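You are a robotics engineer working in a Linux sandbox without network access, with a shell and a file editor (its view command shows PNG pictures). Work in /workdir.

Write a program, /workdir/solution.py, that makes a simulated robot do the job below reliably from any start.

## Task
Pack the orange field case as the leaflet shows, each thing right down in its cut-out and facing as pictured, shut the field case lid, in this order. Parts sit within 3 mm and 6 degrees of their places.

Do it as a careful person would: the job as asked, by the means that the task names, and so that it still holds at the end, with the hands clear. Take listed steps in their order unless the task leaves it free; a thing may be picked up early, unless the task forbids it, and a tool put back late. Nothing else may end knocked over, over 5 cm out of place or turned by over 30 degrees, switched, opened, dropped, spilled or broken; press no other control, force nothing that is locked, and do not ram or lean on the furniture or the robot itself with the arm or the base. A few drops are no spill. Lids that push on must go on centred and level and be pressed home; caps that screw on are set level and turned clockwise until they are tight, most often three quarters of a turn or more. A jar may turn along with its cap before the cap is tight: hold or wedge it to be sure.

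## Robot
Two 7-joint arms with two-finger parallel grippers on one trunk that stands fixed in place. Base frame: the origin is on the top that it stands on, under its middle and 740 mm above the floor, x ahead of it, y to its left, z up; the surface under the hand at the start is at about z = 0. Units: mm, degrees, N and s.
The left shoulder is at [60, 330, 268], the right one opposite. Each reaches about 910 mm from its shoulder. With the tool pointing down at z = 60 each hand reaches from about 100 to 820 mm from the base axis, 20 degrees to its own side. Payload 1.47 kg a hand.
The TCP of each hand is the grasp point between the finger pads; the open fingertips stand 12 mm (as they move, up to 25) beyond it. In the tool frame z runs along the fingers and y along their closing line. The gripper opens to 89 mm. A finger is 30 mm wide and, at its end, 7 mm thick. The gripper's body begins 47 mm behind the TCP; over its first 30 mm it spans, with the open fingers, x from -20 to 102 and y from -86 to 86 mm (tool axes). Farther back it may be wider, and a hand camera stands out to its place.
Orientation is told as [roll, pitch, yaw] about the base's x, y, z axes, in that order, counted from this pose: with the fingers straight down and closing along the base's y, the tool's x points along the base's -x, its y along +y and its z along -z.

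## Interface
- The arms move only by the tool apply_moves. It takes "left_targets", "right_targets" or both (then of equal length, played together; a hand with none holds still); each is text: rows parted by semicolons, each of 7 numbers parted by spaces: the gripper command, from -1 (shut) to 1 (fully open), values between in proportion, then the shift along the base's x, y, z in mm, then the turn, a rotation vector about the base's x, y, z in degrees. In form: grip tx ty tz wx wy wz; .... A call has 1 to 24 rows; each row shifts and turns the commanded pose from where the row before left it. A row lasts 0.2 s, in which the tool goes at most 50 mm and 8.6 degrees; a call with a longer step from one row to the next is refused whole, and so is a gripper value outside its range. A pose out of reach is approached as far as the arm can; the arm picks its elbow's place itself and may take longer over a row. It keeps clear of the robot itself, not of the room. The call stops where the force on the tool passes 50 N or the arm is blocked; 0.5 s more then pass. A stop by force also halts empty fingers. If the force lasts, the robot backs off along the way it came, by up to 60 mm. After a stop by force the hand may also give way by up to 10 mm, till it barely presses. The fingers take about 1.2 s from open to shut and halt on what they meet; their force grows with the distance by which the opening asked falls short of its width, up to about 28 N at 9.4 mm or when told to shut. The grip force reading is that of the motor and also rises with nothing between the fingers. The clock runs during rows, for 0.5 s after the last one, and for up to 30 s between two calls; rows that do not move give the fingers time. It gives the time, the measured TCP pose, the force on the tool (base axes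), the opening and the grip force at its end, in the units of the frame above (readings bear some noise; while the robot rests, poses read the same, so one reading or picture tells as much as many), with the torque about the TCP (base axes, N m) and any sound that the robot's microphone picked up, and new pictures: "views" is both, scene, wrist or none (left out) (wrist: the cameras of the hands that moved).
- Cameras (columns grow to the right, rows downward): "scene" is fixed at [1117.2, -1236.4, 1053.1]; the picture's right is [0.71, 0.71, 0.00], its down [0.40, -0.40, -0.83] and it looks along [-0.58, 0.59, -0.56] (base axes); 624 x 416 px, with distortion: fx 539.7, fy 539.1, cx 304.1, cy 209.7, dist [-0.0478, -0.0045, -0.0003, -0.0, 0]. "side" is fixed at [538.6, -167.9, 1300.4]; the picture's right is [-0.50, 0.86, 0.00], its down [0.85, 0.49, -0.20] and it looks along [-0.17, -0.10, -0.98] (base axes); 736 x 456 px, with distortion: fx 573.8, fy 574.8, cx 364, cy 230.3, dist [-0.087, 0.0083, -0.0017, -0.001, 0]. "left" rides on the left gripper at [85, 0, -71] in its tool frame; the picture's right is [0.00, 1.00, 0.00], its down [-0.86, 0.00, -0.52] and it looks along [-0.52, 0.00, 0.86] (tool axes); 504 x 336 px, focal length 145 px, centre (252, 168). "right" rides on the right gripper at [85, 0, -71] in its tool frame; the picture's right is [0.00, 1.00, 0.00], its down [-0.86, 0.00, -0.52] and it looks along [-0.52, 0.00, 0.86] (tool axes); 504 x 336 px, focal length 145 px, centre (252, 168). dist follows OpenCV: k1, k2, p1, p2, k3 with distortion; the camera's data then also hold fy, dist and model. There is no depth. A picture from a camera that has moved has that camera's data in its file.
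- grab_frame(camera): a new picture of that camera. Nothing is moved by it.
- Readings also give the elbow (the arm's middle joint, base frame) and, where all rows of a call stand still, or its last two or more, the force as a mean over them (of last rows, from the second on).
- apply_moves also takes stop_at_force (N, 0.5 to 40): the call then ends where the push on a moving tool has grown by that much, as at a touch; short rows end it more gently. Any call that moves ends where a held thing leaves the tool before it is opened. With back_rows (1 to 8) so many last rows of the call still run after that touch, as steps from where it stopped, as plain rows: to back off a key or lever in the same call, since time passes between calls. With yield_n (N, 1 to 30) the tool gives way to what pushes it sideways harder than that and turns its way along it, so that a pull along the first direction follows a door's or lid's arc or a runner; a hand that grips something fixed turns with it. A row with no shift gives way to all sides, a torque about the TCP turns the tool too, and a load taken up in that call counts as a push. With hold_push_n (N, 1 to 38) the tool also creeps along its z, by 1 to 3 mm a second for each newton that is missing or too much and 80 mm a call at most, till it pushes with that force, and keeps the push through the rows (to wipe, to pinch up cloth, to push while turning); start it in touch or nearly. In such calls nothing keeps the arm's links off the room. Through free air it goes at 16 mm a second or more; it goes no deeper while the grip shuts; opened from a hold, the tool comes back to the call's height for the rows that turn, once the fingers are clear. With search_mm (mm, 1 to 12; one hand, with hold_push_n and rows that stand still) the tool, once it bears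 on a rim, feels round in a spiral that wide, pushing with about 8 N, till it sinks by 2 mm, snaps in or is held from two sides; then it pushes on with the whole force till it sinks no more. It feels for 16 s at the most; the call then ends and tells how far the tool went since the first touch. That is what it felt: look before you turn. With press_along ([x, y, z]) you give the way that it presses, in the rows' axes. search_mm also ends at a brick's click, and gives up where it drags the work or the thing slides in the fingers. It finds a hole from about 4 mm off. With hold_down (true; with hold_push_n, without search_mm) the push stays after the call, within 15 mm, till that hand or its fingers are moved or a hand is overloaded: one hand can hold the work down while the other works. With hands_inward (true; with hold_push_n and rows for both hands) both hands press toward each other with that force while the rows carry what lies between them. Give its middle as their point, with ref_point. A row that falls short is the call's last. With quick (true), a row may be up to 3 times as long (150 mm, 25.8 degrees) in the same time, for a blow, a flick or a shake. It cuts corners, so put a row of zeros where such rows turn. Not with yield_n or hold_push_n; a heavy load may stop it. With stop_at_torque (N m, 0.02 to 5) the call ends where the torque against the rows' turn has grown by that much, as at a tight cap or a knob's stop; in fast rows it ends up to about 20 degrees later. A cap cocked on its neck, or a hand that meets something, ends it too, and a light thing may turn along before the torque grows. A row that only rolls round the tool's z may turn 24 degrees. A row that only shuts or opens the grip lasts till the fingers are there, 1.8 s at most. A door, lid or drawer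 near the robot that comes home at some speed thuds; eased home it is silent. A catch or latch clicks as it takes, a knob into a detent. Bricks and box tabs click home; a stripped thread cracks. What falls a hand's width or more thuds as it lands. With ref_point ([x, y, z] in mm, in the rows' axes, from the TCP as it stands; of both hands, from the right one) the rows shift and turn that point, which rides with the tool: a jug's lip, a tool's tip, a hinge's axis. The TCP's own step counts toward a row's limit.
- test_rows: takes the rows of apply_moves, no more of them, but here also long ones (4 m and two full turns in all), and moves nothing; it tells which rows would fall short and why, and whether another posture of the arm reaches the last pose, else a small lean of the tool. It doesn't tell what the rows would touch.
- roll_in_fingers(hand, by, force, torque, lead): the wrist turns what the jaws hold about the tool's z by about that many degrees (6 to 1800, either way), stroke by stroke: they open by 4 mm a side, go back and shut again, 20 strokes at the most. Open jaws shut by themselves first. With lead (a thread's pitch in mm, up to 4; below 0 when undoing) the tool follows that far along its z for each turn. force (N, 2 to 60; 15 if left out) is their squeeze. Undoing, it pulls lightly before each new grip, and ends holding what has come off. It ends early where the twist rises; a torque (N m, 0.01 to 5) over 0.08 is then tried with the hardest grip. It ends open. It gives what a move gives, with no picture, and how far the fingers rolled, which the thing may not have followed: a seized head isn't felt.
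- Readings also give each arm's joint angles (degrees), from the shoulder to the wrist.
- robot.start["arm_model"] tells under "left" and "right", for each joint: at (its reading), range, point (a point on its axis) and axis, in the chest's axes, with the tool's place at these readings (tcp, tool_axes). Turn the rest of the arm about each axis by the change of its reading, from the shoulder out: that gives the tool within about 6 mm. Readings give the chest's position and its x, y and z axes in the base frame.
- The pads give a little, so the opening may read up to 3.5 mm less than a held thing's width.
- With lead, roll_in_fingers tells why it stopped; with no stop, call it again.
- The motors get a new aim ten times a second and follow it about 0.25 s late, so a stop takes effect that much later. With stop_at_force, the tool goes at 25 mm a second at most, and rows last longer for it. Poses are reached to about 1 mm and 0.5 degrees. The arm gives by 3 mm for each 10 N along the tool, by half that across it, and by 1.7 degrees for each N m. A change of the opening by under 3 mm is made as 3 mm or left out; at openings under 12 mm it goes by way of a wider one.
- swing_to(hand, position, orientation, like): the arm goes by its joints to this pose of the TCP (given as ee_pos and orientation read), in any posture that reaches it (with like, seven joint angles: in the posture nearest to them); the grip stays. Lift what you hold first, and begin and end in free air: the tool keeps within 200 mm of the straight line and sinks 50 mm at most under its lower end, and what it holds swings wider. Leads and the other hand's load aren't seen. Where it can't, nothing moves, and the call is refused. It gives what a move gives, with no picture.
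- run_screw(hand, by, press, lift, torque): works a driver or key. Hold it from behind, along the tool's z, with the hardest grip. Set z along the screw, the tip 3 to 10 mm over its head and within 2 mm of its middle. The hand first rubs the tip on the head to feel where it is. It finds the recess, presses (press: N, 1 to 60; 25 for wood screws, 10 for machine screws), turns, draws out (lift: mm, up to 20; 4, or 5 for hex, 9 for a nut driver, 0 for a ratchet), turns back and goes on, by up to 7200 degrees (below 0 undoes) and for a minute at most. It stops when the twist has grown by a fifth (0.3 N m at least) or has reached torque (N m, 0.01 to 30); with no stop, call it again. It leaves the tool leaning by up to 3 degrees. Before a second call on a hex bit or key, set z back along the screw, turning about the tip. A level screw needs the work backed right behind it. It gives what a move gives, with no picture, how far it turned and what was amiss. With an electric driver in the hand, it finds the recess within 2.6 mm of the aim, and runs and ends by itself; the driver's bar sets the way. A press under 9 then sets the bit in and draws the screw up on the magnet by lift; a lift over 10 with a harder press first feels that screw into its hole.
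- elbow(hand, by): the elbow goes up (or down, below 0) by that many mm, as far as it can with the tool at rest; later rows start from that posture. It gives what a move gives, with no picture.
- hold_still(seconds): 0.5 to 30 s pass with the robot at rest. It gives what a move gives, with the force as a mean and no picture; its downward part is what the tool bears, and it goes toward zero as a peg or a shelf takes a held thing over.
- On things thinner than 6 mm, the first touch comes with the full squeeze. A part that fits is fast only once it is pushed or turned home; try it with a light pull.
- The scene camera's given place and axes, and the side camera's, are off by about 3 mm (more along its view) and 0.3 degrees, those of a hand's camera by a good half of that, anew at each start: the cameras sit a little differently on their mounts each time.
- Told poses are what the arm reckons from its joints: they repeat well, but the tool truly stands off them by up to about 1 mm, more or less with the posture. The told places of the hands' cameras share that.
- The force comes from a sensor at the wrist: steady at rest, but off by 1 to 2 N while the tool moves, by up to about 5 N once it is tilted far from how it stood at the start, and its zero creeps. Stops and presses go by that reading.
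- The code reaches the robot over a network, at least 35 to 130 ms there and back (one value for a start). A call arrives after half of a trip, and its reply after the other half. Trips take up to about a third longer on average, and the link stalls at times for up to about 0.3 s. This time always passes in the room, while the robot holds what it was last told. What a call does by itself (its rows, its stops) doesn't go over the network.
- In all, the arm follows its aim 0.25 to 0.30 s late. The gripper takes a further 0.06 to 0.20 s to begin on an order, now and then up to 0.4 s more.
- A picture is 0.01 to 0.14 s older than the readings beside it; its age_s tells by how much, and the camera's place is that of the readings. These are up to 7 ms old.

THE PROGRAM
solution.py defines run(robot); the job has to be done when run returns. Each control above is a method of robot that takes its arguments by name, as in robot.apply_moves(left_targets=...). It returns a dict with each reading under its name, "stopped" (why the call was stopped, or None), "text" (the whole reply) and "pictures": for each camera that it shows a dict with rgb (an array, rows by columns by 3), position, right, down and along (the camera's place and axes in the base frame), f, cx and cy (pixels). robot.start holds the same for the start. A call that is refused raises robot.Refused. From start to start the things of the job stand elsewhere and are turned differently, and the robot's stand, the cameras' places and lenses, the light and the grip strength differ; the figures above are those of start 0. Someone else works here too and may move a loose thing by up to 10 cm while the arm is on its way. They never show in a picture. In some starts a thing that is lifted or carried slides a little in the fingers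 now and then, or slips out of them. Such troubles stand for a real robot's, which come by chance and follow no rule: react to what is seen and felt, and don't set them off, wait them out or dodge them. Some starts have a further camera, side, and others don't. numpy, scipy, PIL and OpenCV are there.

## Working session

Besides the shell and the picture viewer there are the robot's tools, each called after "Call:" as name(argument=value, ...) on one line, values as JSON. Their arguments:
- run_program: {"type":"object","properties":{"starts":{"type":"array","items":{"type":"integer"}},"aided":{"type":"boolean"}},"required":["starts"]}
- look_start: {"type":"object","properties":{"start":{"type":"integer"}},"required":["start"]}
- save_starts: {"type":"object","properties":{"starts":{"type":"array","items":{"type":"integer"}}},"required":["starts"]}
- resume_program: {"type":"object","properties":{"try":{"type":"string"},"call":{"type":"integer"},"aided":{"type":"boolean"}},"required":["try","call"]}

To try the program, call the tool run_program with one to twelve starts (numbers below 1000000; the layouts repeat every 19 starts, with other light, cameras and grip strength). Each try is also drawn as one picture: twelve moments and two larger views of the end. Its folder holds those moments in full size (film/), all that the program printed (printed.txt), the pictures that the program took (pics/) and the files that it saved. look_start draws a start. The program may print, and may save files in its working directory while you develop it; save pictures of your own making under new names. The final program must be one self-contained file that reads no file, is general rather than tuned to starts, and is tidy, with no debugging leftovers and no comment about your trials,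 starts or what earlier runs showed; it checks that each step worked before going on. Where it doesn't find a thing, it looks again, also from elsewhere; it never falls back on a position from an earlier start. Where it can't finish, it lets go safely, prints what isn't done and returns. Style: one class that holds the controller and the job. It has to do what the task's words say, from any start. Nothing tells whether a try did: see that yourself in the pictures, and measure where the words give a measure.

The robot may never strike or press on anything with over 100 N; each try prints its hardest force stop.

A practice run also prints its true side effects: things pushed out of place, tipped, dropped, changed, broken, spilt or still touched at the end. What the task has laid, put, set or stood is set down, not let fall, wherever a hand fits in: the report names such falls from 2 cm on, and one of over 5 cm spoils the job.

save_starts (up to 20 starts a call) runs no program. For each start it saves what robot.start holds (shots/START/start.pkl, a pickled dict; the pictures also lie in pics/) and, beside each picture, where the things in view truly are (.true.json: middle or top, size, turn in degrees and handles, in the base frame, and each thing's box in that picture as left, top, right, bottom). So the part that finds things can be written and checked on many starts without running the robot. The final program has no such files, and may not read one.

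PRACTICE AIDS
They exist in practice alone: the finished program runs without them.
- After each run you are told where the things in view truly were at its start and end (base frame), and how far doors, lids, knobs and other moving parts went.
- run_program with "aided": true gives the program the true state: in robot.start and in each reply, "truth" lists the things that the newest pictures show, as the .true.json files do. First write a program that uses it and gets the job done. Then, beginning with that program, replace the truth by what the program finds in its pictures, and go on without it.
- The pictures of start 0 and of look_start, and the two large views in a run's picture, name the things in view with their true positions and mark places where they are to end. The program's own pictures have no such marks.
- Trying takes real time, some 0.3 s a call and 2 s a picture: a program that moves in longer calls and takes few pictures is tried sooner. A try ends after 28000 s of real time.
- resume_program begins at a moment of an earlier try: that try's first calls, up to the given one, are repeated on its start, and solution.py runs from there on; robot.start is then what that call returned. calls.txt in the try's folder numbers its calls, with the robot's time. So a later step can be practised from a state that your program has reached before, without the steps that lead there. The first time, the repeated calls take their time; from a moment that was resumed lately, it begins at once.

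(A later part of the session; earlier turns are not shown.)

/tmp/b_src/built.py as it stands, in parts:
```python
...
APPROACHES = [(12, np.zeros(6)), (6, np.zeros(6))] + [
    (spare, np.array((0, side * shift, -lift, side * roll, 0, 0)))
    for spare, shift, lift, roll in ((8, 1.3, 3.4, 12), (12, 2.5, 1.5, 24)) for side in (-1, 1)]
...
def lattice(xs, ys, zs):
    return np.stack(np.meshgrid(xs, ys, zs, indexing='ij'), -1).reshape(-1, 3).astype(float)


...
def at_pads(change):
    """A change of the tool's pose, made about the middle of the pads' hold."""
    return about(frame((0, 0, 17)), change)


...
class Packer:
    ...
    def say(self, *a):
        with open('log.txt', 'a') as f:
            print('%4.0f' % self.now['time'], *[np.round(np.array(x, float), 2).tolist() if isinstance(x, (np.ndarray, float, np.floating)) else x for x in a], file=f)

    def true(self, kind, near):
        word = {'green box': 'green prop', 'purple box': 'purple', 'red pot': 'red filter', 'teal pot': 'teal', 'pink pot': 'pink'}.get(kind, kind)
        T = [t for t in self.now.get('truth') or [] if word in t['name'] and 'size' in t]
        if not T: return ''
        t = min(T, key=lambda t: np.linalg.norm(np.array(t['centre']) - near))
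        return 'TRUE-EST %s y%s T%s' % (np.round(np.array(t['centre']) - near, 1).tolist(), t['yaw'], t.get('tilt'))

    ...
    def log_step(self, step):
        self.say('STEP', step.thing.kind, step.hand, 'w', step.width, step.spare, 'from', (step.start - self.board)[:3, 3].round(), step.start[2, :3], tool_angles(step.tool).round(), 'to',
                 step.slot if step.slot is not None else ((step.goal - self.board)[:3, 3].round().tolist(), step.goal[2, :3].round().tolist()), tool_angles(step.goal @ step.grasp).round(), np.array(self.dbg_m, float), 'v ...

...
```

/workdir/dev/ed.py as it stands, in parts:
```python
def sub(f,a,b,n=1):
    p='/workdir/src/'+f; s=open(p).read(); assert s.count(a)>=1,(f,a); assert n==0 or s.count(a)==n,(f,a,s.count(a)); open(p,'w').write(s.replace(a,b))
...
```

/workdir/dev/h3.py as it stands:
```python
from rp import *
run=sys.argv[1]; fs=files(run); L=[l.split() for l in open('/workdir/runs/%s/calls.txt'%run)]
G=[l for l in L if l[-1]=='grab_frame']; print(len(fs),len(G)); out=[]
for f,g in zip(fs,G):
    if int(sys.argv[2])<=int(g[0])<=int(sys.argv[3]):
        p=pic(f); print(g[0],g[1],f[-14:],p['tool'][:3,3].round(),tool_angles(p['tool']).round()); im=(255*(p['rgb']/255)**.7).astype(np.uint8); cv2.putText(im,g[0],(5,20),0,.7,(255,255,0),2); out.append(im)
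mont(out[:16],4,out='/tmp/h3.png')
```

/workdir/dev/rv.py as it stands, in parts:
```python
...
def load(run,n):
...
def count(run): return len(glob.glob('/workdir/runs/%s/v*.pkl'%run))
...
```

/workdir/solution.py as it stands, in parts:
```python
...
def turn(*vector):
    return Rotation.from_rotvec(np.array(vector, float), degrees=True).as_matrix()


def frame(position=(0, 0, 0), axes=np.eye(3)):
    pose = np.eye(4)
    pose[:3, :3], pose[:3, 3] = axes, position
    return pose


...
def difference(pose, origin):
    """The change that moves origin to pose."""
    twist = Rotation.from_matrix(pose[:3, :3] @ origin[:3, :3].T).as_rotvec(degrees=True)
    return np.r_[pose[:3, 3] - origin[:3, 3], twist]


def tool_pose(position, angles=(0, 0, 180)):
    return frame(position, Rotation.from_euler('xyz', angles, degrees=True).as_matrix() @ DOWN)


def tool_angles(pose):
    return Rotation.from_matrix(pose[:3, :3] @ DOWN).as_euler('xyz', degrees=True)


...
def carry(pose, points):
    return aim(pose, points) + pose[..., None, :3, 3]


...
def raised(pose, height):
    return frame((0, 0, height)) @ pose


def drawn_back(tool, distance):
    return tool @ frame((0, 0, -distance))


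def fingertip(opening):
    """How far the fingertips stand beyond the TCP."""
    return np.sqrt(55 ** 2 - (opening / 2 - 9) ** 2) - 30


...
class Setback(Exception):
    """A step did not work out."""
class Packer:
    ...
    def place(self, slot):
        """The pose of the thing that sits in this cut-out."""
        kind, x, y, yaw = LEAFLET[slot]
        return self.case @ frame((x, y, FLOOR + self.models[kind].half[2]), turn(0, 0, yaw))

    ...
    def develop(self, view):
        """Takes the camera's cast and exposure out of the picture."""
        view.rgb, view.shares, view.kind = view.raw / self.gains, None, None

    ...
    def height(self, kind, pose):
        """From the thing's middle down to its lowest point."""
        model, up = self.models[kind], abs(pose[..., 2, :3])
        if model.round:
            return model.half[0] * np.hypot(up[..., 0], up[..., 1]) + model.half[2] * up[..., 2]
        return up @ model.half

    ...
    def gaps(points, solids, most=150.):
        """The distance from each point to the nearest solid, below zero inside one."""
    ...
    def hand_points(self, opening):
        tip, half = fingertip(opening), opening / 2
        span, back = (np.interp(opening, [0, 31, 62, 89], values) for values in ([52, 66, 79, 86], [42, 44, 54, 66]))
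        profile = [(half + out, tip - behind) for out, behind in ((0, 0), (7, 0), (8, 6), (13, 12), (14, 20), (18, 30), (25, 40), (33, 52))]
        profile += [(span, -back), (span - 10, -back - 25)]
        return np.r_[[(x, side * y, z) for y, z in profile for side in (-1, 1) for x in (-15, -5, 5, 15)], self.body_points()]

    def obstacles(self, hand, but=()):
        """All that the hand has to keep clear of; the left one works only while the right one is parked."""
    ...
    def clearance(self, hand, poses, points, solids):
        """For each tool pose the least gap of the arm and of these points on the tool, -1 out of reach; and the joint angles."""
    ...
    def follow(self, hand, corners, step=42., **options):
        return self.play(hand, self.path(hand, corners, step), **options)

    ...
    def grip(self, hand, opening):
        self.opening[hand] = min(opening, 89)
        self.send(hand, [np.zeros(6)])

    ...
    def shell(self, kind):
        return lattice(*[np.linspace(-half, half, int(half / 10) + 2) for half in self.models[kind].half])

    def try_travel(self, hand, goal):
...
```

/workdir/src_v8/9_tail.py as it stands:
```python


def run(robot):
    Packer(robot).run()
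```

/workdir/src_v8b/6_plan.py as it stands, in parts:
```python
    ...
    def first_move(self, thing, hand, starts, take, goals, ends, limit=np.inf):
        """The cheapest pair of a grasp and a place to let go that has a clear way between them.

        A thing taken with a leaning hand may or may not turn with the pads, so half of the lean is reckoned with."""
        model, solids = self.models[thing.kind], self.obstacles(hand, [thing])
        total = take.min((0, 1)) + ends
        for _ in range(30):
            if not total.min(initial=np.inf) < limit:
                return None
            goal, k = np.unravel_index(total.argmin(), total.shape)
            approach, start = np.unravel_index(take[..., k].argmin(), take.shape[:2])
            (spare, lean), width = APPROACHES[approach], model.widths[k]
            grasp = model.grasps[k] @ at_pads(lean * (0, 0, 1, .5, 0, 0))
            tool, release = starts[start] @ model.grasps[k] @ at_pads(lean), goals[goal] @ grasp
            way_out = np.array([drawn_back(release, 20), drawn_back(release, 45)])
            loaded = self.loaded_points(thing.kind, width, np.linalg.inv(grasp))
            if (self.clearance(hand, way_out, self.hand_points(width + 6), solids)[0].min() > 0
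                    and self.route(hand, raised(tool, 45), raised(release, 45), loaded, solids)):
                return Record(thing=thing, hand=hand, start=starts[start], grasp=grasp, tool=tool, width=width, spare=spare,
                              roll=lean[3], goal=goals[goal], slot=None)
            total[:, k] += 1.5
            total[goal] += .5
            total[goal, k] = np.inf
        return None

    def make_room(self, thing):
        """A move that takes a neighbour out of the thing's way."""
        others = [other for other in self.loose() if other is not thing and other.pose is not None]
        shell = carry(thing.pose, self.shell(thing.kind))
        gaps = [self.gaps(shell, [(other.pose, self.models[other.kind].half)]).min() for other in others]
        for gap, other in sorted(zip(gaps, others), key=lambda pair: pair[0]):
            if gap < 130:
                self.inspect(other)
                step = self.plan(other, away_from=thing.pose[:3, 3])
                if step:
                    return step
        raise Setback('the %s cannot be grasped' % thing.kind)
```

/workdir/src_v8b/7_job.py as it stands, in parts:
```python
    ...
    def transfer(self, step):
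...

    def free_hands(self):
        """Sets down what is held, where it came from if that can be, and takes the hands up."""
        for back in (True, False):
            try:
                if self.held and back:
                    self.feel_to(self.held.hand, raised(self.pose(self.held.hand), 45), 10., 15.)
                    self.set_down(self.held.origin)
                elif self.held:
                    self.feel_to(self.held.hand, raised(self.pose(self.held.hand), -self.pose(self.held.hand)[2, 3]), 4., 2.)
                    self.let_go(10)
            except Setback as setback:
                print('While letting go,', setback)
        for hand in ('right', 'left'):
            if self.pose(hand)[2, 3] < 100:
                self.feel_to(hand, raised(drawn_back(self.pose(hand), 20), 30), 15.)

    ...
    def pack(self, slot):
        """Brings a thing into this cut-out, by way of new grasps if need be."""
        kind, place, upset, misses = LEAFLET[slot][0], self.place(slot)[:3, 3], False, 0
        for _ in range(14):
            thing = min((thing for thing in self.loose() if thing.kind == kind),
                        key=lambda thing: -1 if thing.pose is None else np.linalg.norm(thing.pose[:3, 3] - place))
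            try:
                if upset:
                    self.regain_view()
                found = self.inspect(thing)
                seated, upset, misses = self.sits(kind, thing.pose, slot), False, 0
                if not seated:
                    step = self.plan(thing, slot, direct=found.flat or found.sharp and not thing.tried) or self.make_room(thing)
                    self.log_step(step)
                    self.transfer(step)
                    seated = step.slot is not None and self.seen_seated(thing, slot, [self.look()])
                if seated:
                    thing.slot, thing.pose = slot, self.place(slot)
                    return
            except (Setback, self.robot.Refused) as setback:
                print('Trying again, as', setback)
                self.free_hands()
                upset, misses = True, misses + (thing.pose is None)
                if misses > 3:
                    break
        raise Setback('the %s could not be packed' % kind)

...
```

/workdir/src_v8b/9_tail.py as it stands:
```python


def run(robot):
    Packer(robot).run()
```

```bash
cd /workdir/dev; export OMP_NUM_THREADS=1 OPENBLAS_NUM_THREADS=1; python - <<'E'
from ed import *
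sub('6_plan.py','''"""A move that takes a neighbour out of the thing's way."""''','''"""A move that takes a neighbour out of the thing's way, or None."""''')
sub('6_plan.py',"""        raise Setback('the %s cannot be grasped' % thing.kind)
""","""        return None
""")
sub('7_job.py','''    def free_hands(self):''','''    def drag(self, thing):
        """Draws a thing that no finger fits around toward the open, with the shut fingertips on its top."""
        half, pose, solids = self.models[thing.kind].half, thing.pose, self.obstacles('right', [thing])
        way = max((frame(turn(0, 0, yaw) @ (35, 0, 0)) for yaw in range(0, 360, 30)),
                  key=lambda way: self.gaps(carry(way @ pose, self.shell(thing.kind)), solids).mean())
        spots = pose[:2, 3] + np.outer((0, -.6, .6), pose[:2, half.argmax()] * half.max())
        tools = np.array([drawn_back(tool_pose((*spot, pose[2, 3] + self.height(thing.kind, pose)), (0, pitch, yaw)), fingertip(0))
                          for pitch in (0, -25, 25) for spot in spots for yaw in range(45, 316, 45)])
        room = np.min([self.clearance('right', poses, self.hand_points(0), solids)[0] for poses in (tools, way @ tools)], 0)
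        self.grip('right', 0)
        for tool in tools[room > 4]:
            if self.try_travel('right', raised(tool, 30)):
                if self.feel_to('right', raised(tool, -12), 3.):
                    raise Setback('the fingers did not find the top of the %s' % thing.kind)
                self.follow('right', [way @ self.pose()], 3., hold_push_n=5, press_along=[0, 0, -1])
                self.follow('right', [raised(self.pose(), 45)], 15)
                thing.pose = way @ pose
                return
        raise Setback('the %s cannot be grasped' % thing.kind)

    def free_hands(self):''')
sub('7_job.py','''                    self.log_step(step)
                    self.transfer(step)
''','''                    if step is None:
                        self.drag(thing)
                        continue
                    self.log_step(step)
                    self.transfer(step)
''')
sub('7_job.py','for _ in range(14):','for _ in range(18):')
E
cat > hack3.py <<'E'

    def balance(self, views):
        self.gains = np.float32(GAINS)
        for view in views: self.develop(view)
        for k in range(DONE): self.things[k].slot, self.things[k].pose = k, self.place(k)

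    _pack, _feel_to, _drag = pack, feel_to, drag

    def pack(self, slot):
        self._pack(slot)
        if slot == LAST: raise Setback('test over')

    def feel_to(self, hand, goal, force=6., step=4.):
        f0 = np.array(self.now[hand + '_ft_force']); r = self._feel_to(hand, goal, force, step)
        if not r: self.say('   touch', difference(goal, self.pose(hand)), f0, np.array(self.now[hand + '_ft_force']), np.array(self.now[hand + '_moment']), np.round(self.now[hand + '_joint angles']), self.now['text'][:260])
        return r

    def drag(self, thing):
        self.say('DRAG', thing.kind, thing.pose[:3, 3], self.true(thing.kind, thing.pose[:3, 3])); self._drag(thing); self.say('DRAGGED', thing.pose[:3, 3], tool_angles(self.pose()))

E
cat > mk3.sh <<'E'
cd /workdir; (cat src/[0-8]_*.py dev/hack3.py; echo; echo "GAINS, DONE, LAST = $1"; cat src/9_tail.py) > solution.py; python -m py_compile solution.py
E
sh mk3.sh "(1.14,1.16,1.15), 6, 6"
```

```text
(no output)
```

Call:
resume_program(try="030_start348017", call=305, aided=true)

```text
start 348017: the program ran to its end; ended at 576 s after 104 calls; force stops 0; side effects: none; picture: runs/031_start348017/film.png
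truly, at the start (base frame, mm): folded travel drone middle [325.0, -525.0, 28.0], turned 90.0 degrees; spare flight pack middle [434.0, -604.0, 27.0], turned -106.0 degrees; spare flight pack middle [425.0, -553.0, 27.0], turned 90.0 degrees; spare flight pack middle [425.0, -501.0, 27.0], turned 90.0 degrees; spare flight pack middle [403.0, -451.0, 27.0], turned 95.0 degrees; green propeller box middle [312.0, -70.0, 28.0], turned -5.0 degrees; purple propeller box middle [370.0, 15.0, 28.0], turned 90.0 degrees; white action camera middle [346.0, 100.0, 30.0], turned -170.0 degrees; yellow cell checker middle [435.0, 60.0, 27.0], turned 90.0 degrees; red filter pot middle [577.0, 67.0, 19.0], turned 15.0 degrees; teal filter pot middle [535.0, 0.0, 28.0], turned -155.0 degrees; pink filter pot middle [432.0, -16.0, 28.0], turned -117.0 degrees; silver charging hub middle [573.0, -543.0, 25.0], turned -116.0 degrees; field case lid middle [268.0, -250.0, 156.0], turned to 102.0 degrees (shut 0.0, open 102.0); orange field case middle [432.0, -250.0, 31.0], turned 90.0 degrees; field case leaflet middle [96.0, -620.0, 133.0], turned 102.0 degrees
truly, at the end (base frame, mm): folded travel drone middle [357.0, -326.0, 50.0], turned 90.0 degrees; spare flight pack middle [435.0, -262.0, 49.0], turned 90.0 degrees; spare flight pack middle [436.0, -300.0, 49.0], turned 90.0 degrees; spare flight pack middle [435.0, -338.0, 49.0], turned 90.0 degrees; spare flight pack middle [435.0, -376.0, 49.0], turned 90.0 degrees; green propeller box middle [341.0, -173.0, 50.0], turned 90.0 degrees; purple propeller box middle [370.0, 15.0, 28.0], turned 90.0 degrees; white action camera middle [346.0, 100.0, 30.0], turned -170.0 degrees; yellow cell checker middle [435.0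, 60.0, 27.0], turned 90.0 degrees; red filter pot middle [577.0, 67.0, 19.0], turned 15.0 degrees; teal filter pot middle [535.0, 0.0, 28.0], turned -155.0 degrees; pink filter pot middle [432.0, -16.0, 28.0], turned -117.0 degrees; silver charging hub middle [501.0, -319.0, 49.0], turned -90.0 degrees; field case lid middle [268.0, -250.0, 156.0], turned to 102.0 degrees (shut 0.0, open 102.0); orange field case middle [432.0, -250.0, 31.0], turned 90.0 degrees; green kit board middle [420.0, -250.0, 5.0], turned 90.0 degrees
truly, parts that move: field case lid turns from 0 (shut) to 102 (open) degrees: 102 at the start, 102 to 102 on the way, 102 at the end
Stopped, as test over. The lid is not latched. Not packed: purple box, camera, checker, red pot, teal pot, pink pot.
```

```bash
cd /workdir/runs; cut -c1-520 031_start348017/log.txt | head -30; cd ../dev; export OMP_NUM_THREADS=1; python h3.py 030_start348017 321 482 >/dev/null; sed -n 326,333p ../runs/030_start348017/calls.txt | tr '\n' ';';  sed -n 345,352p ../runs/030_start348017/calls.txt | tr '\n' ';';  sed -n 373,382p ../runs/030_start348017/calls.txt | tr '\n' ';'; sed -n 407,415p ../runs/030_start348017/calls.txt | tr '\n' ';'; sed -n 448,456p ../runs/030_start348017/calls.txt | tr '\n' ';'; sed -n 482,495p ../runs/030_start348017/calls.txt | tr '\n' ';'; sh mk3.sh "(.86,.84,.8), 6, 6"
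```

```text
 463   search green box [-107.0, 180.0, 28.0] v 14
 463   search purple box [-49.0, 265.0, 30.0] v 14
 463   search checker [16.0, 310.0, 28.0] v 14
 463   search red pot [157.0, 317.0, 21.0] v 14
 463   search teal pot [115.0, 250.0, 30.0] v 14
 463   search pink pot [12.0, 234.0, 30.0] v 14
 463   search camera [-75.0, 350.0, 30.0] v 14
 487 STEP green box right w 22.0 8 from [-107.0, 180.0, 28.0] [0.0, 0.0, 1.0] [12.0, -20.0, 174.0] to ([24.0, -280.0, 28.0], [0.0, 0.0, 1.0]) [6.0, -20.0, 180.0] [0.93, 2195.05, 1.05, 1.0, 1.05, 1.0] v 16
 497   there [0.8, -0.35, 0.0] 0.88 1637 TRUE-EST [-0.1, 0.2, 0.5] y-5.0 T0 v 17
 523    touch [0.7, 0.46, -7.79, -0.0, -0.19, 0.2] [-0.1, -0.3, -0.4] [-0.1, -0.2, 0.9] [0.03, 0.08, -0.02] [-3.0, 23.0, -19.0, 118.0, -7.0, 57.0, -18.0] time: 522.6
left_ee_pos: [300.3, 420.1, 420.0]
left_orientation: [0.2, -0.1, -180.0]
left_ft_force: [-0.1, -0.4, 0.4]
left_moment: [0.06, -0.02, 0.01]
left_gripper_width: 88.8
left_finger_force: 0.1
left_joint angles: [20.1, -43.8, -21.4, 117.7, -14.9, 103.7, 
 533 STEP green box right w 22.0 12 from [24.0, -284.0, 27.0] [0.0, 0.0, 1.0] [0.0, -0.0, -178.0] to 6 [0.0, 0.0, -90.0] [0.85, 2357.03, 0.84, 1.0, 0.84, 0.97] v 19
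 542   there [0.37, 0.01, 0.0] 0.92 2364 TRUE-EST [0.7, 0.3, 0.5] y2.0 T0 v 20
 555   grip [-0.21, 0.0, -0.0] at [0.5, 29.2, 0.2] 0.86 w 22.1 TRUE-EST [0.9, 0.9, 0.5] y2.0 T0 v 21
 565   case [0.26, 0.39, -0.04] 1.0
 567   aim [0.48, -0.15, 28.5, 0.4, 0.1, 0.08]
 568   aim [-0.97, -0.11, 24.5, -0.3, 0.0, 0.08]
 568   aim [0.83, 0.39, 23.3, -0.1, -0.2, 0.08]
 573    touch [-0.53, 0.36, -5.9, -0.0, -0.1, -0.08] [-0.1, 0.0, -0.2] [-0.1, 0.0, 0.8] [-0.05, 0.0, 0.0] [31.0, -12.0, -2.0, 158.0, -0.0, 34.0, -61.0] time: 572.7
left_ee_pos: [300.3, 420.1, 420.0]
left_orientation: [0.2, -0.1, -180.0]
left_ft_force: [-0.2, -0.6, 0.4]
left_moment: [0.09, -0.03, 0.02]
left_gripper_width: 88.8
326 461.0 s grab_frame;327 463.2 s apply_moves;328 464.4 s apply_moves;329 467.6 s apply_moves;330 468.4 s apply_moves;331 471.2 s apply_moves;332 472.9 s apply_moves;333 473.0 s grab_frame;345 495.6 s grab_frame;346 496.6 s apply_moves;347 498.5 s apply_moves;348 499.8 s apply_moves;349 503.0 s apply_moves;350 503.8 s apply_moves;351 506.5 s apply_moves;352 508.3 s swing_to;373 544.1 s grab_frame;374 545.2 s apply_moves;375 546.1 s apply_moves;376 546.9 s apply_moves;377 547.6 s apply_moves;378 548.4 s apply_moves;379 550.5 s apply_moves;380 553.5 s apply_moves;381 554.2 s apply_moves;382 556.2 s apply_moves;407 599.7 s grab_frame;408 600.8 s apply_moves;409 601.5 s apply_moves;410 602.3 s apply_moves;411 603.1 s apply_moves;412 603.9 s apply_moves;413 605.8 s apply_moves;414 607.0 s apply_moves;415 610.1 s apply_moves;448 666.3 s grab_frame;449 667.3 s apply_moves;450 668.1 s apply_moves;451 668.9 s apply_moves;452 669.6 s apply_moves;453 670.4 s apply_moves;454 672.4 s apply_moves;455 673.7 s apply_moves;456 676.9 s apply_moves;482 720.9 s grab_frame;483 723.2 s apply_moves;484 724.8 s apply_moves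;485 725.5 s apply_moves;486 726.3 s apply_moves;487 727.1 s apply_moves;488 727.9 s apply_moves;489 728.6 s apply_moves;490 729.8 s apply_moves;491 732.2 s apply_moves;492 734.8 s apply_moves;493 735.8 s swing_to;494 738.0 s apply_moves;495 739.0 s swing_to;
```

Call:
resume_program(try="030_start2008", call=401, aided=true)

```text
start 2008: the program ran to its end; ended at 1307 s after 345 calls; force stops 0; side effects: none; picture: runs/032_start2008/film.png
truly, at the start (base frame, mm): folded travel drone middle [325.0, -525.0, 28.0], turned 90.0 degrees; spare flight pack middle [434.0, -604.0, 27.0], turned -106.0 degrees; spare flight pack middle [425.0, -553.0, 27.0], turned 90.0 degrees; spare flight pack middle [425.0, -501.0, 27.0], turned 90.0 degrees; spare flight pack middle [403.0, -451.0, 27.0], turned 95.0 degrees; green propeller box middle [312.0, -70.0, 28.0], turned -5.0 degrees; purple propeller box middle [370.0, 15.0, 28.0], turned 90.0 degrees; white action camera middle [346.0, 100.0, 30.0], turned -170.0 degrees; yellow cell checker middle [435.0, 60.0, 27.0], turned 90.0 degrees; red filter pot middle [577.0, 67.0, 19.0], turned 15.0 degrees; teal filter pot middle [535.0, 0.0, 28.0], turned -155.0 degrees; pink filter pot middle [432.0, -16.0, 28.0], turned -117.0 degrees; silver charging hub middle [573.0, -543.0, 25.0], turned -116.0 degrees; field case lid middle [268.0, -250.0, 156.0], turned to 102.0 degrees (shut 0.0, open 102.0); orange field case middle [432.0, -250.0, 31.0], turned 90.0 degrees; green kit board middle [420.0, -250.0, 5.0], turned 90.0 degrees
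truly, at the end (base frame, mm): folded travel drone middle [357.0, -327.0, 50.0], turned 90.0 degrees; spare flight pack middle [435.0, -263.0, 49.0], turned 90.0 degrees; spare flight pack middle [436.0, -300.0, 49.0], turned 90.0 degrees; spare flight pack middle [436.0, -338.0, 49.0], turned 90.0 degrees; spare flight pack middle [435.0, -376.0, 49.0], turned 90.0 degrees; green propeller box middle [310.0, -91.0, 28.0], turned 13.0 degrees; purple propeller box middle [447.0, -530.0, 28.0], turned 0.0 degrees; white action camera middle [346.0, 100.0, 30.0], turned -170.0 degrees; yellow cell checker middle [342.0, 221.0, 18.0], turned 180.0 degrees; red filter pot middle [577.0, 67.0, 19.0], turned 15.0 degrees; teal filter pot middle [535.0, 0.0, 28.0], turned -155.0 degrees; pink filter pot middle [492.0, 81.0, 28.0], turned 176.0 degrees; silver charging hub middle [501.0, -321.0, 49.0], turned -90.0 degrees; field case lid middle [268.0, -250.0, 156.0], turned to 102.0 degrees (shut 0.0, open 102.0); orange field case middle [432.0, -250.0, 31.0], turned 90.0 degrees; green kit board middle [420.0, -250.0, 5.0], turned 90.0 degrees
truly, parts that move: field case lid turns from 0 (shut) to 102 (open) degrees: 102 at the start, 102 to 102 on the way, 102 at the end
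Trying again, as the green box cannot be grasped
Trying again, as the green box cannot be grasped
Trying again, as the green box cannot be grasped
Trying again, as the green box cannot be grasped
Trying again, as the green box cannot be grasped
Trying again, as the green box cannot be grasped
Trying again, as the green box cannot be grasped
Trying again, as the green box cannot be grasped
Trying again, as the green box cannot be grasped
Trying again, as the green box cannot be grasped
Trying again, as the green box cannot be grasped
Stopped, as the green box could not be packed. The lid is not latched. Not packed: green box, purple box, camera, checker, red pot, teal pot, pink pot.
```

```bash
cd /workdir/dev; export OMP_NUM_THREADS=1 OPENBLAS_NUM_THREADS=1; grep -n -E "DRAG|STEP" ../runs/032_start2008/log.txt | cut -c1-200 | head; cat > d2.py <<'E'
from rv import *
run='032_start2008'; s,v=load(run,count(run)); thing=s.things[6]; print(thing.pose.round(2))
for hand in ('right','left'):
    half, pose, solids = s.models[thing.kind].half, thing.pose, s.obstacles(hand, [thing])
    way = max((frame(turn(0, 0, yaw) @ (35, 0, 0)) for yaw in range(0, 360, 30)), key=lambda way: s.gaps(carry(way @ pose, s.shell(thing.kind)), solids).mean())
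    print(way[:3,3])
    spots = pose[:2, 3] + np.outer((0, -.6, .6), pose[:2, half.argmax()] * half.max())
    for lean in ((0,0),(0,-25),(0,25),(20,0),(-20,0),(20,-20)):
      for spot in spots:
        tools=np.array([drawn_back(tool_pose((*spot, pose[2, 3] + s.height(thing.kind, pose)), (*lean, yaw)), fingertip(0)) for yaw in range(45,316,45)])
        print(hand,lean,spot.round(),np.min([s.clearance(hand, poses, s.hand_points(0), solids)[0] for poses in (tools, way @ tools)], 0).round())
m=s.models['green box']
for spare,lean in APPROACHES:
  for k in np.flatnonzero(m.inserting)[:1]:
    T=m.grasps[k]@at_pads(lean); P=carry(np.linalg.inv(T),lattice([0],[-11,11],np.linspace(-18.5,18.5,38))); P=P[P[:,2]<fingertip(22+spare)]
    print(spare,lean,'margins',(11+spare/2-P[:,1].max()).round(1),(11+spare/2+P[:,1].min()).round(1))
E
python d2.py
```

```text
8: 662 STEP purple box right w 22.0 12 from [-50.0, 264.0, 28.0] [0.0, 0.0, 1.0] [-0.0, -20.0, -90.0] to ([27.0, -280.0, 28.0], [0.0, 0.0, 1.0]) [0.0, -20.0, 180.0] [0.98, 2443.75, 1.06, 1.0, 1.06, 0.
20: 738 STEP pink pot right w 28.0 12 from [11.0, 234.0, 28.0] [-0.0, 0.0, 1.0] [-0.0, -0.0, -113.0] to ([73.0, 330.0, 28.0], [0.0, 0.0, 1.0]) [0.0, 0.0, 180.0] [0.99, 649.86, 0.72, 1.0, 0.72, 0.91] v
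31: 803 STEP checker right w 52.0 12 from [15.0, 310.0, 27.0] [0.0, 0.0, 1.0] [0.0, 0.0, -180.0] to ([-78.0, 470.0, 18.0], [0.0, 0.0, 1.0]) [0.0, 0.0, -90.0] [0.89, 1449.77, 0.78, 1.0, 0.78, 0.99] v 2
41: 850 DRAG green box [309.84, -90.66, 27.5] TRUE-EST [1.2, 0.7, 0.5] y14.0 T0
50: 874 DRAGGED [279.53, -73.16, 27.5] [0.2, -25.0, 179.9]
51: 887 DRAG green box [311.12, -89.32, 27.5] TRUE-EST [-0.1, -0.7, 0.5] y14.0 T0
61: 912 DRAGGED [280.81, -71.82, 27.5] [0.0, -24.7, 179.8]
62: 923 DRAG green box [310.81, -89.34, 27.5] TRUE-EST [0.2, -0.7, 0.5] y14.0 T0
71: 949 DRAGGED [280.49, -71.84, 27.5] [0.1, -25.1, 179.9]
72: 961 DRAG green box [310.71, -89.19, 27.5] TRUE-EST [0.3, -0.8, 0.5] y14.0 T0
[[  0.97  -0.24  -0.   309.4 ]
 [  0.24   0.97   0.   -92.07]
 [  0.    -0.     1.    27.5 ]
 [  0.     0.     0.     1.  ]]
[-30.31  17.5    0.  ]
right (0, 0) [309. -92.] [ -9.  -4. -17.  -4.  -4.  -4. -17.]
right (0, 0) [279. -99.] [-4. -4. -4. -4. -4. -4. -4.]
right (0, 0) [340. -85.] [-9. -1. -1.  1. -0. -1. -1.]
right (0, -25) [309. -92.] [-4. -5. -4. -0. -2. -2. -4.]
right (0, -25) [279. -99.] [-4. -4. -4. -4. -3. -2. -4.]
right (0, -25) [340. -85.] [ -4. -47.  -2.   3.   1.   2.  -0.]
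right (0, 25) [309. -92.] [-9. -9. -4. -4. -4. -5. -4.]
right (0, 25) [279. -99.] [-9. -9. -4. -4. -4. -4. -4.]
right (0, 25) [340. -85.] [ -9.  -9.  -0. -35.  -4. -47.  -2.]
right (20, 0) [309. -92.] [ -4.  -3.  -2.  -2.  -4. -41.  -9.]
right (20, 0) [279. -99.] [ -4.  -4.  -4.  -4.  -3. -23.  -9.]
right (20, 0) [340. -85.] [ -4.   1.   1.   8.  -2. -34.  -9.]
right (-20, 0) [309. -92.] [ -3.  -9.  -9.  -4. -10.  -3.  -2.]
right (-20, 0) [279. -99.] [-3. -9. -9. -4. -4. -3. -4.]
right (-20, 0) [340. -85.] [ -4.  -9.  -9. -37.  -1.   1.   1.]
right (20, -20) [309. -92.] [-4. -7. -2.  0. -1. -3. -4.]
right (20, -20) [279. -99.] [-4. -4. -4. -4. -4. -4. -4.]
right (20, -20) [340. -85.] [ -4.  -1.   0.   8.   2.  -1. -12.]
[-30.31  17.5    0.  ]
left (0, 0) [309. -92.] [-35.  -4. -35.  -4.  -4.  -4.  -9.]
left (0, 0) [279. -99.] [-4. -4. -4. -4. -4. -4. -4.]
left (0, 0) [340. -85.] [-4. -8. -8. -8. -8. -8. -9.]
left (0, -25) [309. -92.] [ -4.  -5.  -4.  -0. -36. -43.  -9.]
left (0, -25) [279. -99.] [ -4.  -4.  -4.  -4. -40. -31.  -9.]
left (0, -25) [340. -85.] [ -4.  -4.  -2.   3. -29. -39.  -9.]
left (0, 25) [309. -92.] [-36. -44.  -9.  -4.  -4.  -5.  -9.]
left (0, 25) [279. -99.] [-39. -31.  -9. -19.  -4.  -4.  -4.]
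left (0, 25) [340. -85.] [-29. -39.  -9. -48.  -4.  -9.  -9.]
left (20, 0) [309. -92.] [ -4.  -3. -30. -46.  -9.  -9. -52.]
left (20, 0) [279. -99.] [ -4.  -4. -33. -18. -23.  -9. -52.]
left (20, 0) [340. -85.] [ -4.   1. -27. -41.  -9.  -9. -31.]
left (-20, 0) [309. -92.] [ -9. -48. -52.  -4.  -3.  -3.  -9.]
left (-20, 0) [279. -99.] [-22. -20. -52.  -4.  -4.  -3.  -9.]
left (-20, 0) [340. -85.] [ -9. -46. -31.  -7.  -1.   1.  -9.]
left (20, -20) [309. -92.] [ -4.  -6.  -2. -36. -40.  -9.  -4.]
left (20, -20) [279. -99.] [ -4.  -4.  -4. -44.  -9.  -9. -12.]
left (20, -20) [340. -85.] [ -4.  -1.   0. -31. -39.  -9. -45.]
12 [0. 0. 0. 0. 0. 0.] margins 6.0 6.0
6 [0. 0. 0. 0. 0. 0.] margins 3.0 3.0
8 [  0.   -1.3  -3.4 -12.    0.    0. ] margins 2.4 3.6
8 [ 0.   1.3 -3.4 12.   0.   0. ] margins 3.6 2.4
12 [  0.   -2.5  -1.5 -24.    0.    0. ] margins 2.8 4.6
12 [ 0.   2.5 -1.5 24.   0.   0. ] margins 4.6 2.8
```

```bash
cd /workdir/dev; grep -v -E "^(left|right|chest)" ../runs/032_start2008/log.txt | grep -A8 -m2 "DRAG green" | cut -c1-260; grep -A22 -E " 8[45][0-9]\.[0-9] s" ../runs/032_start2008/calls.txt | head -30 | tr '\n' ';'; ls ../runs/032_start2008/film
```

```text
 850 DRAG green box [309.84, -90.66, 27.5] TRUE-EST [1.2, 0.7, 0.5] y14.0 T0
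 870    touch [-0.45, 0.22, -18.31, 0.27, -0.1, -0.13] [1.4, -0.7, 0.7] [0.8, -0.9, 1.8] [0.06, 0.14, -0.05] [32.0, 13.0, 2.0, 127.0, 15.0, 62.0, 24.0] time: 869.6
 874 DRAGGED [279.53, -73.16, 27.5] [0.2, -25.0, 179.9]
 887 DRAG green box [311.12, -89.32, 27.5] TRUE-EST [-0.1, -0.7, 0.5] y14.0 T0
 907    touch [-0.09, 0.07, -18.21, -0.09, 0.3, -0.16] [1.6, -0.1, 1.0] [0.8, -1.1, 1.7] [0.08, 0.16, -0.07] [38.0, 13.0, -5.0, 127.0, 16.0, 62.0, 22.0] time: 907.3
l
 912 DRAGGED [280.81, -71.82, 27.5] [0.0, -24.7, 179.8]
 923 DRAG green box [310.81, -89.34, 27.5] TRUE-EST [0.2, -0.7, 0.5] y14.0 T0
 944    touch [-0.07, 0.4, -18.21, 0.36, -0.0, 0.13] [1.2, -0.4, 0.8] [0.9, -1.1, 1.3] [0.09, 0.15, -0.06] [38.0, 14.0, -5.0, 127.0, 16.0, 62.0, 23.0] time: 944.3
 949 DRAGGED [280.49, -71.84, 27.5] [0.1, -25.1, 179.9]
 961 DRAG green box [310.71, -89.19, 27.5] TRUE-EST [0.3, -0.8, 0.5] y14.0 T0
 981    touch [-0.55, -0.6, -18.31, 0.36, 0.1, 0.03] [1.5, -0.5, 0.5] [1.1, -0.7, 1.7] [0.08, 0.11, -0.06] [39.0, 14.0, -6.0, 126.0, 16.0, 62.0, 23.0] time: 981.1
550 841.2 s apply_moves;551 842.2 s swing_to;552 843.0 s apply_moves;553 843.9 s swing_to;554 845.3 s apply_moves;555 845.4 s grab_frame;556 847.7 s apply_moves;557 849.7 s apply_moves;558 849.7 s grab_frame;559 863.3 s apply_moves;560 865.5 s apply_moves;561 866.6 s swing_to;562 867.4 s apply_moves;563 869.6 s apply_moves;564 872.6 s apply_moves;565 874.0 s apply_moves;566 876.3 s apply_moves;567 878.5 s apply_moves;568 879.5 s swing_to;569 880.2 s apply_moves;570 882.2 s apply_moves;571 882.3 s grab_frame;572 884.6 s apply_moves;573 886.6 s apply_moves;574 886.6 s grab_frame;575 900.9 s apply_moves;576 903.1 s apply_moves;577 905.1 s apply_moves;578 907.3 s apply_moves;579 910.3 s apply_moves;00_0s.png
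01_41s.png
02_99s.png
03_155s.png
04_217s.png
05_304s.png
06_419s.png
07_579s.png
08_772s.png
09_959s.png
10_1137s.png
11_1307s.png
```

```bash
cd /workdir; ls src dev runs | head -120; wc -l src/*
```

```text
dev:
a1.py
a2.py
a3.py
base.py
build.sh
c1.py
c2.py
c3.py
cal.pkl
cal5.npy
cam.py
casefit.py
cmp1.py
col.pkl
collect.py
core0.py
d1.py
d2.py
data.py
e.py
e1.py
e2.py
e3.py
ed.py
final.py
g1.py
g2.py
h1.py
h2.py
h3.py
h4.py
h5.py
h6.py
h7.py
h8.py
hack1.py
hack2.py
hack3.py
hd.py
layouts.pkl
lg.py
lt.py
m0.py
m1.py
m2.py
m3.py
m4.py
m5.py
mk3.sh
mont.py
p1.py
p2.py
p3.py
p4.py
p5.py
p6.py
per.py
q1.py
q2.py
q3.py
q4.py
q5.py
q6.py
rig.py
rp.py
rv.py
st.py
t1.py
t10.py
t11.py
t12.py
t2.py
t3.py
t4.py
t5.py
t6.py
t7.py
t8.py
t9.py
tl.py

runs:
002_start2
003_start3
004_start3
005_start2
006_start12
007_start12
008_start2
009_start2
010_start2
011_start1
011_start5
012_start117
012_start137
012_start177
012_start197
012_start217
012_start237
012_start57
012_start97
013_start257
013_start277
013_start297
013_start317
013_start337
013_start357
013_start377
013_start397
013_start417
014_start2
014_start3
015_start3
016_start1
016_start12
016_start13
016_start17
016_start2
016_start3
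  204 src/1_head.py
  138 src/2_models.py
  464 src/3_see.py
  204 src/4_move.py
  118 src/5_look.py
  117 src/6_plan.py
  298 src/7_job.py
   77 src/8_debug.py
    4 src/9_tail.py
 1624 total
```

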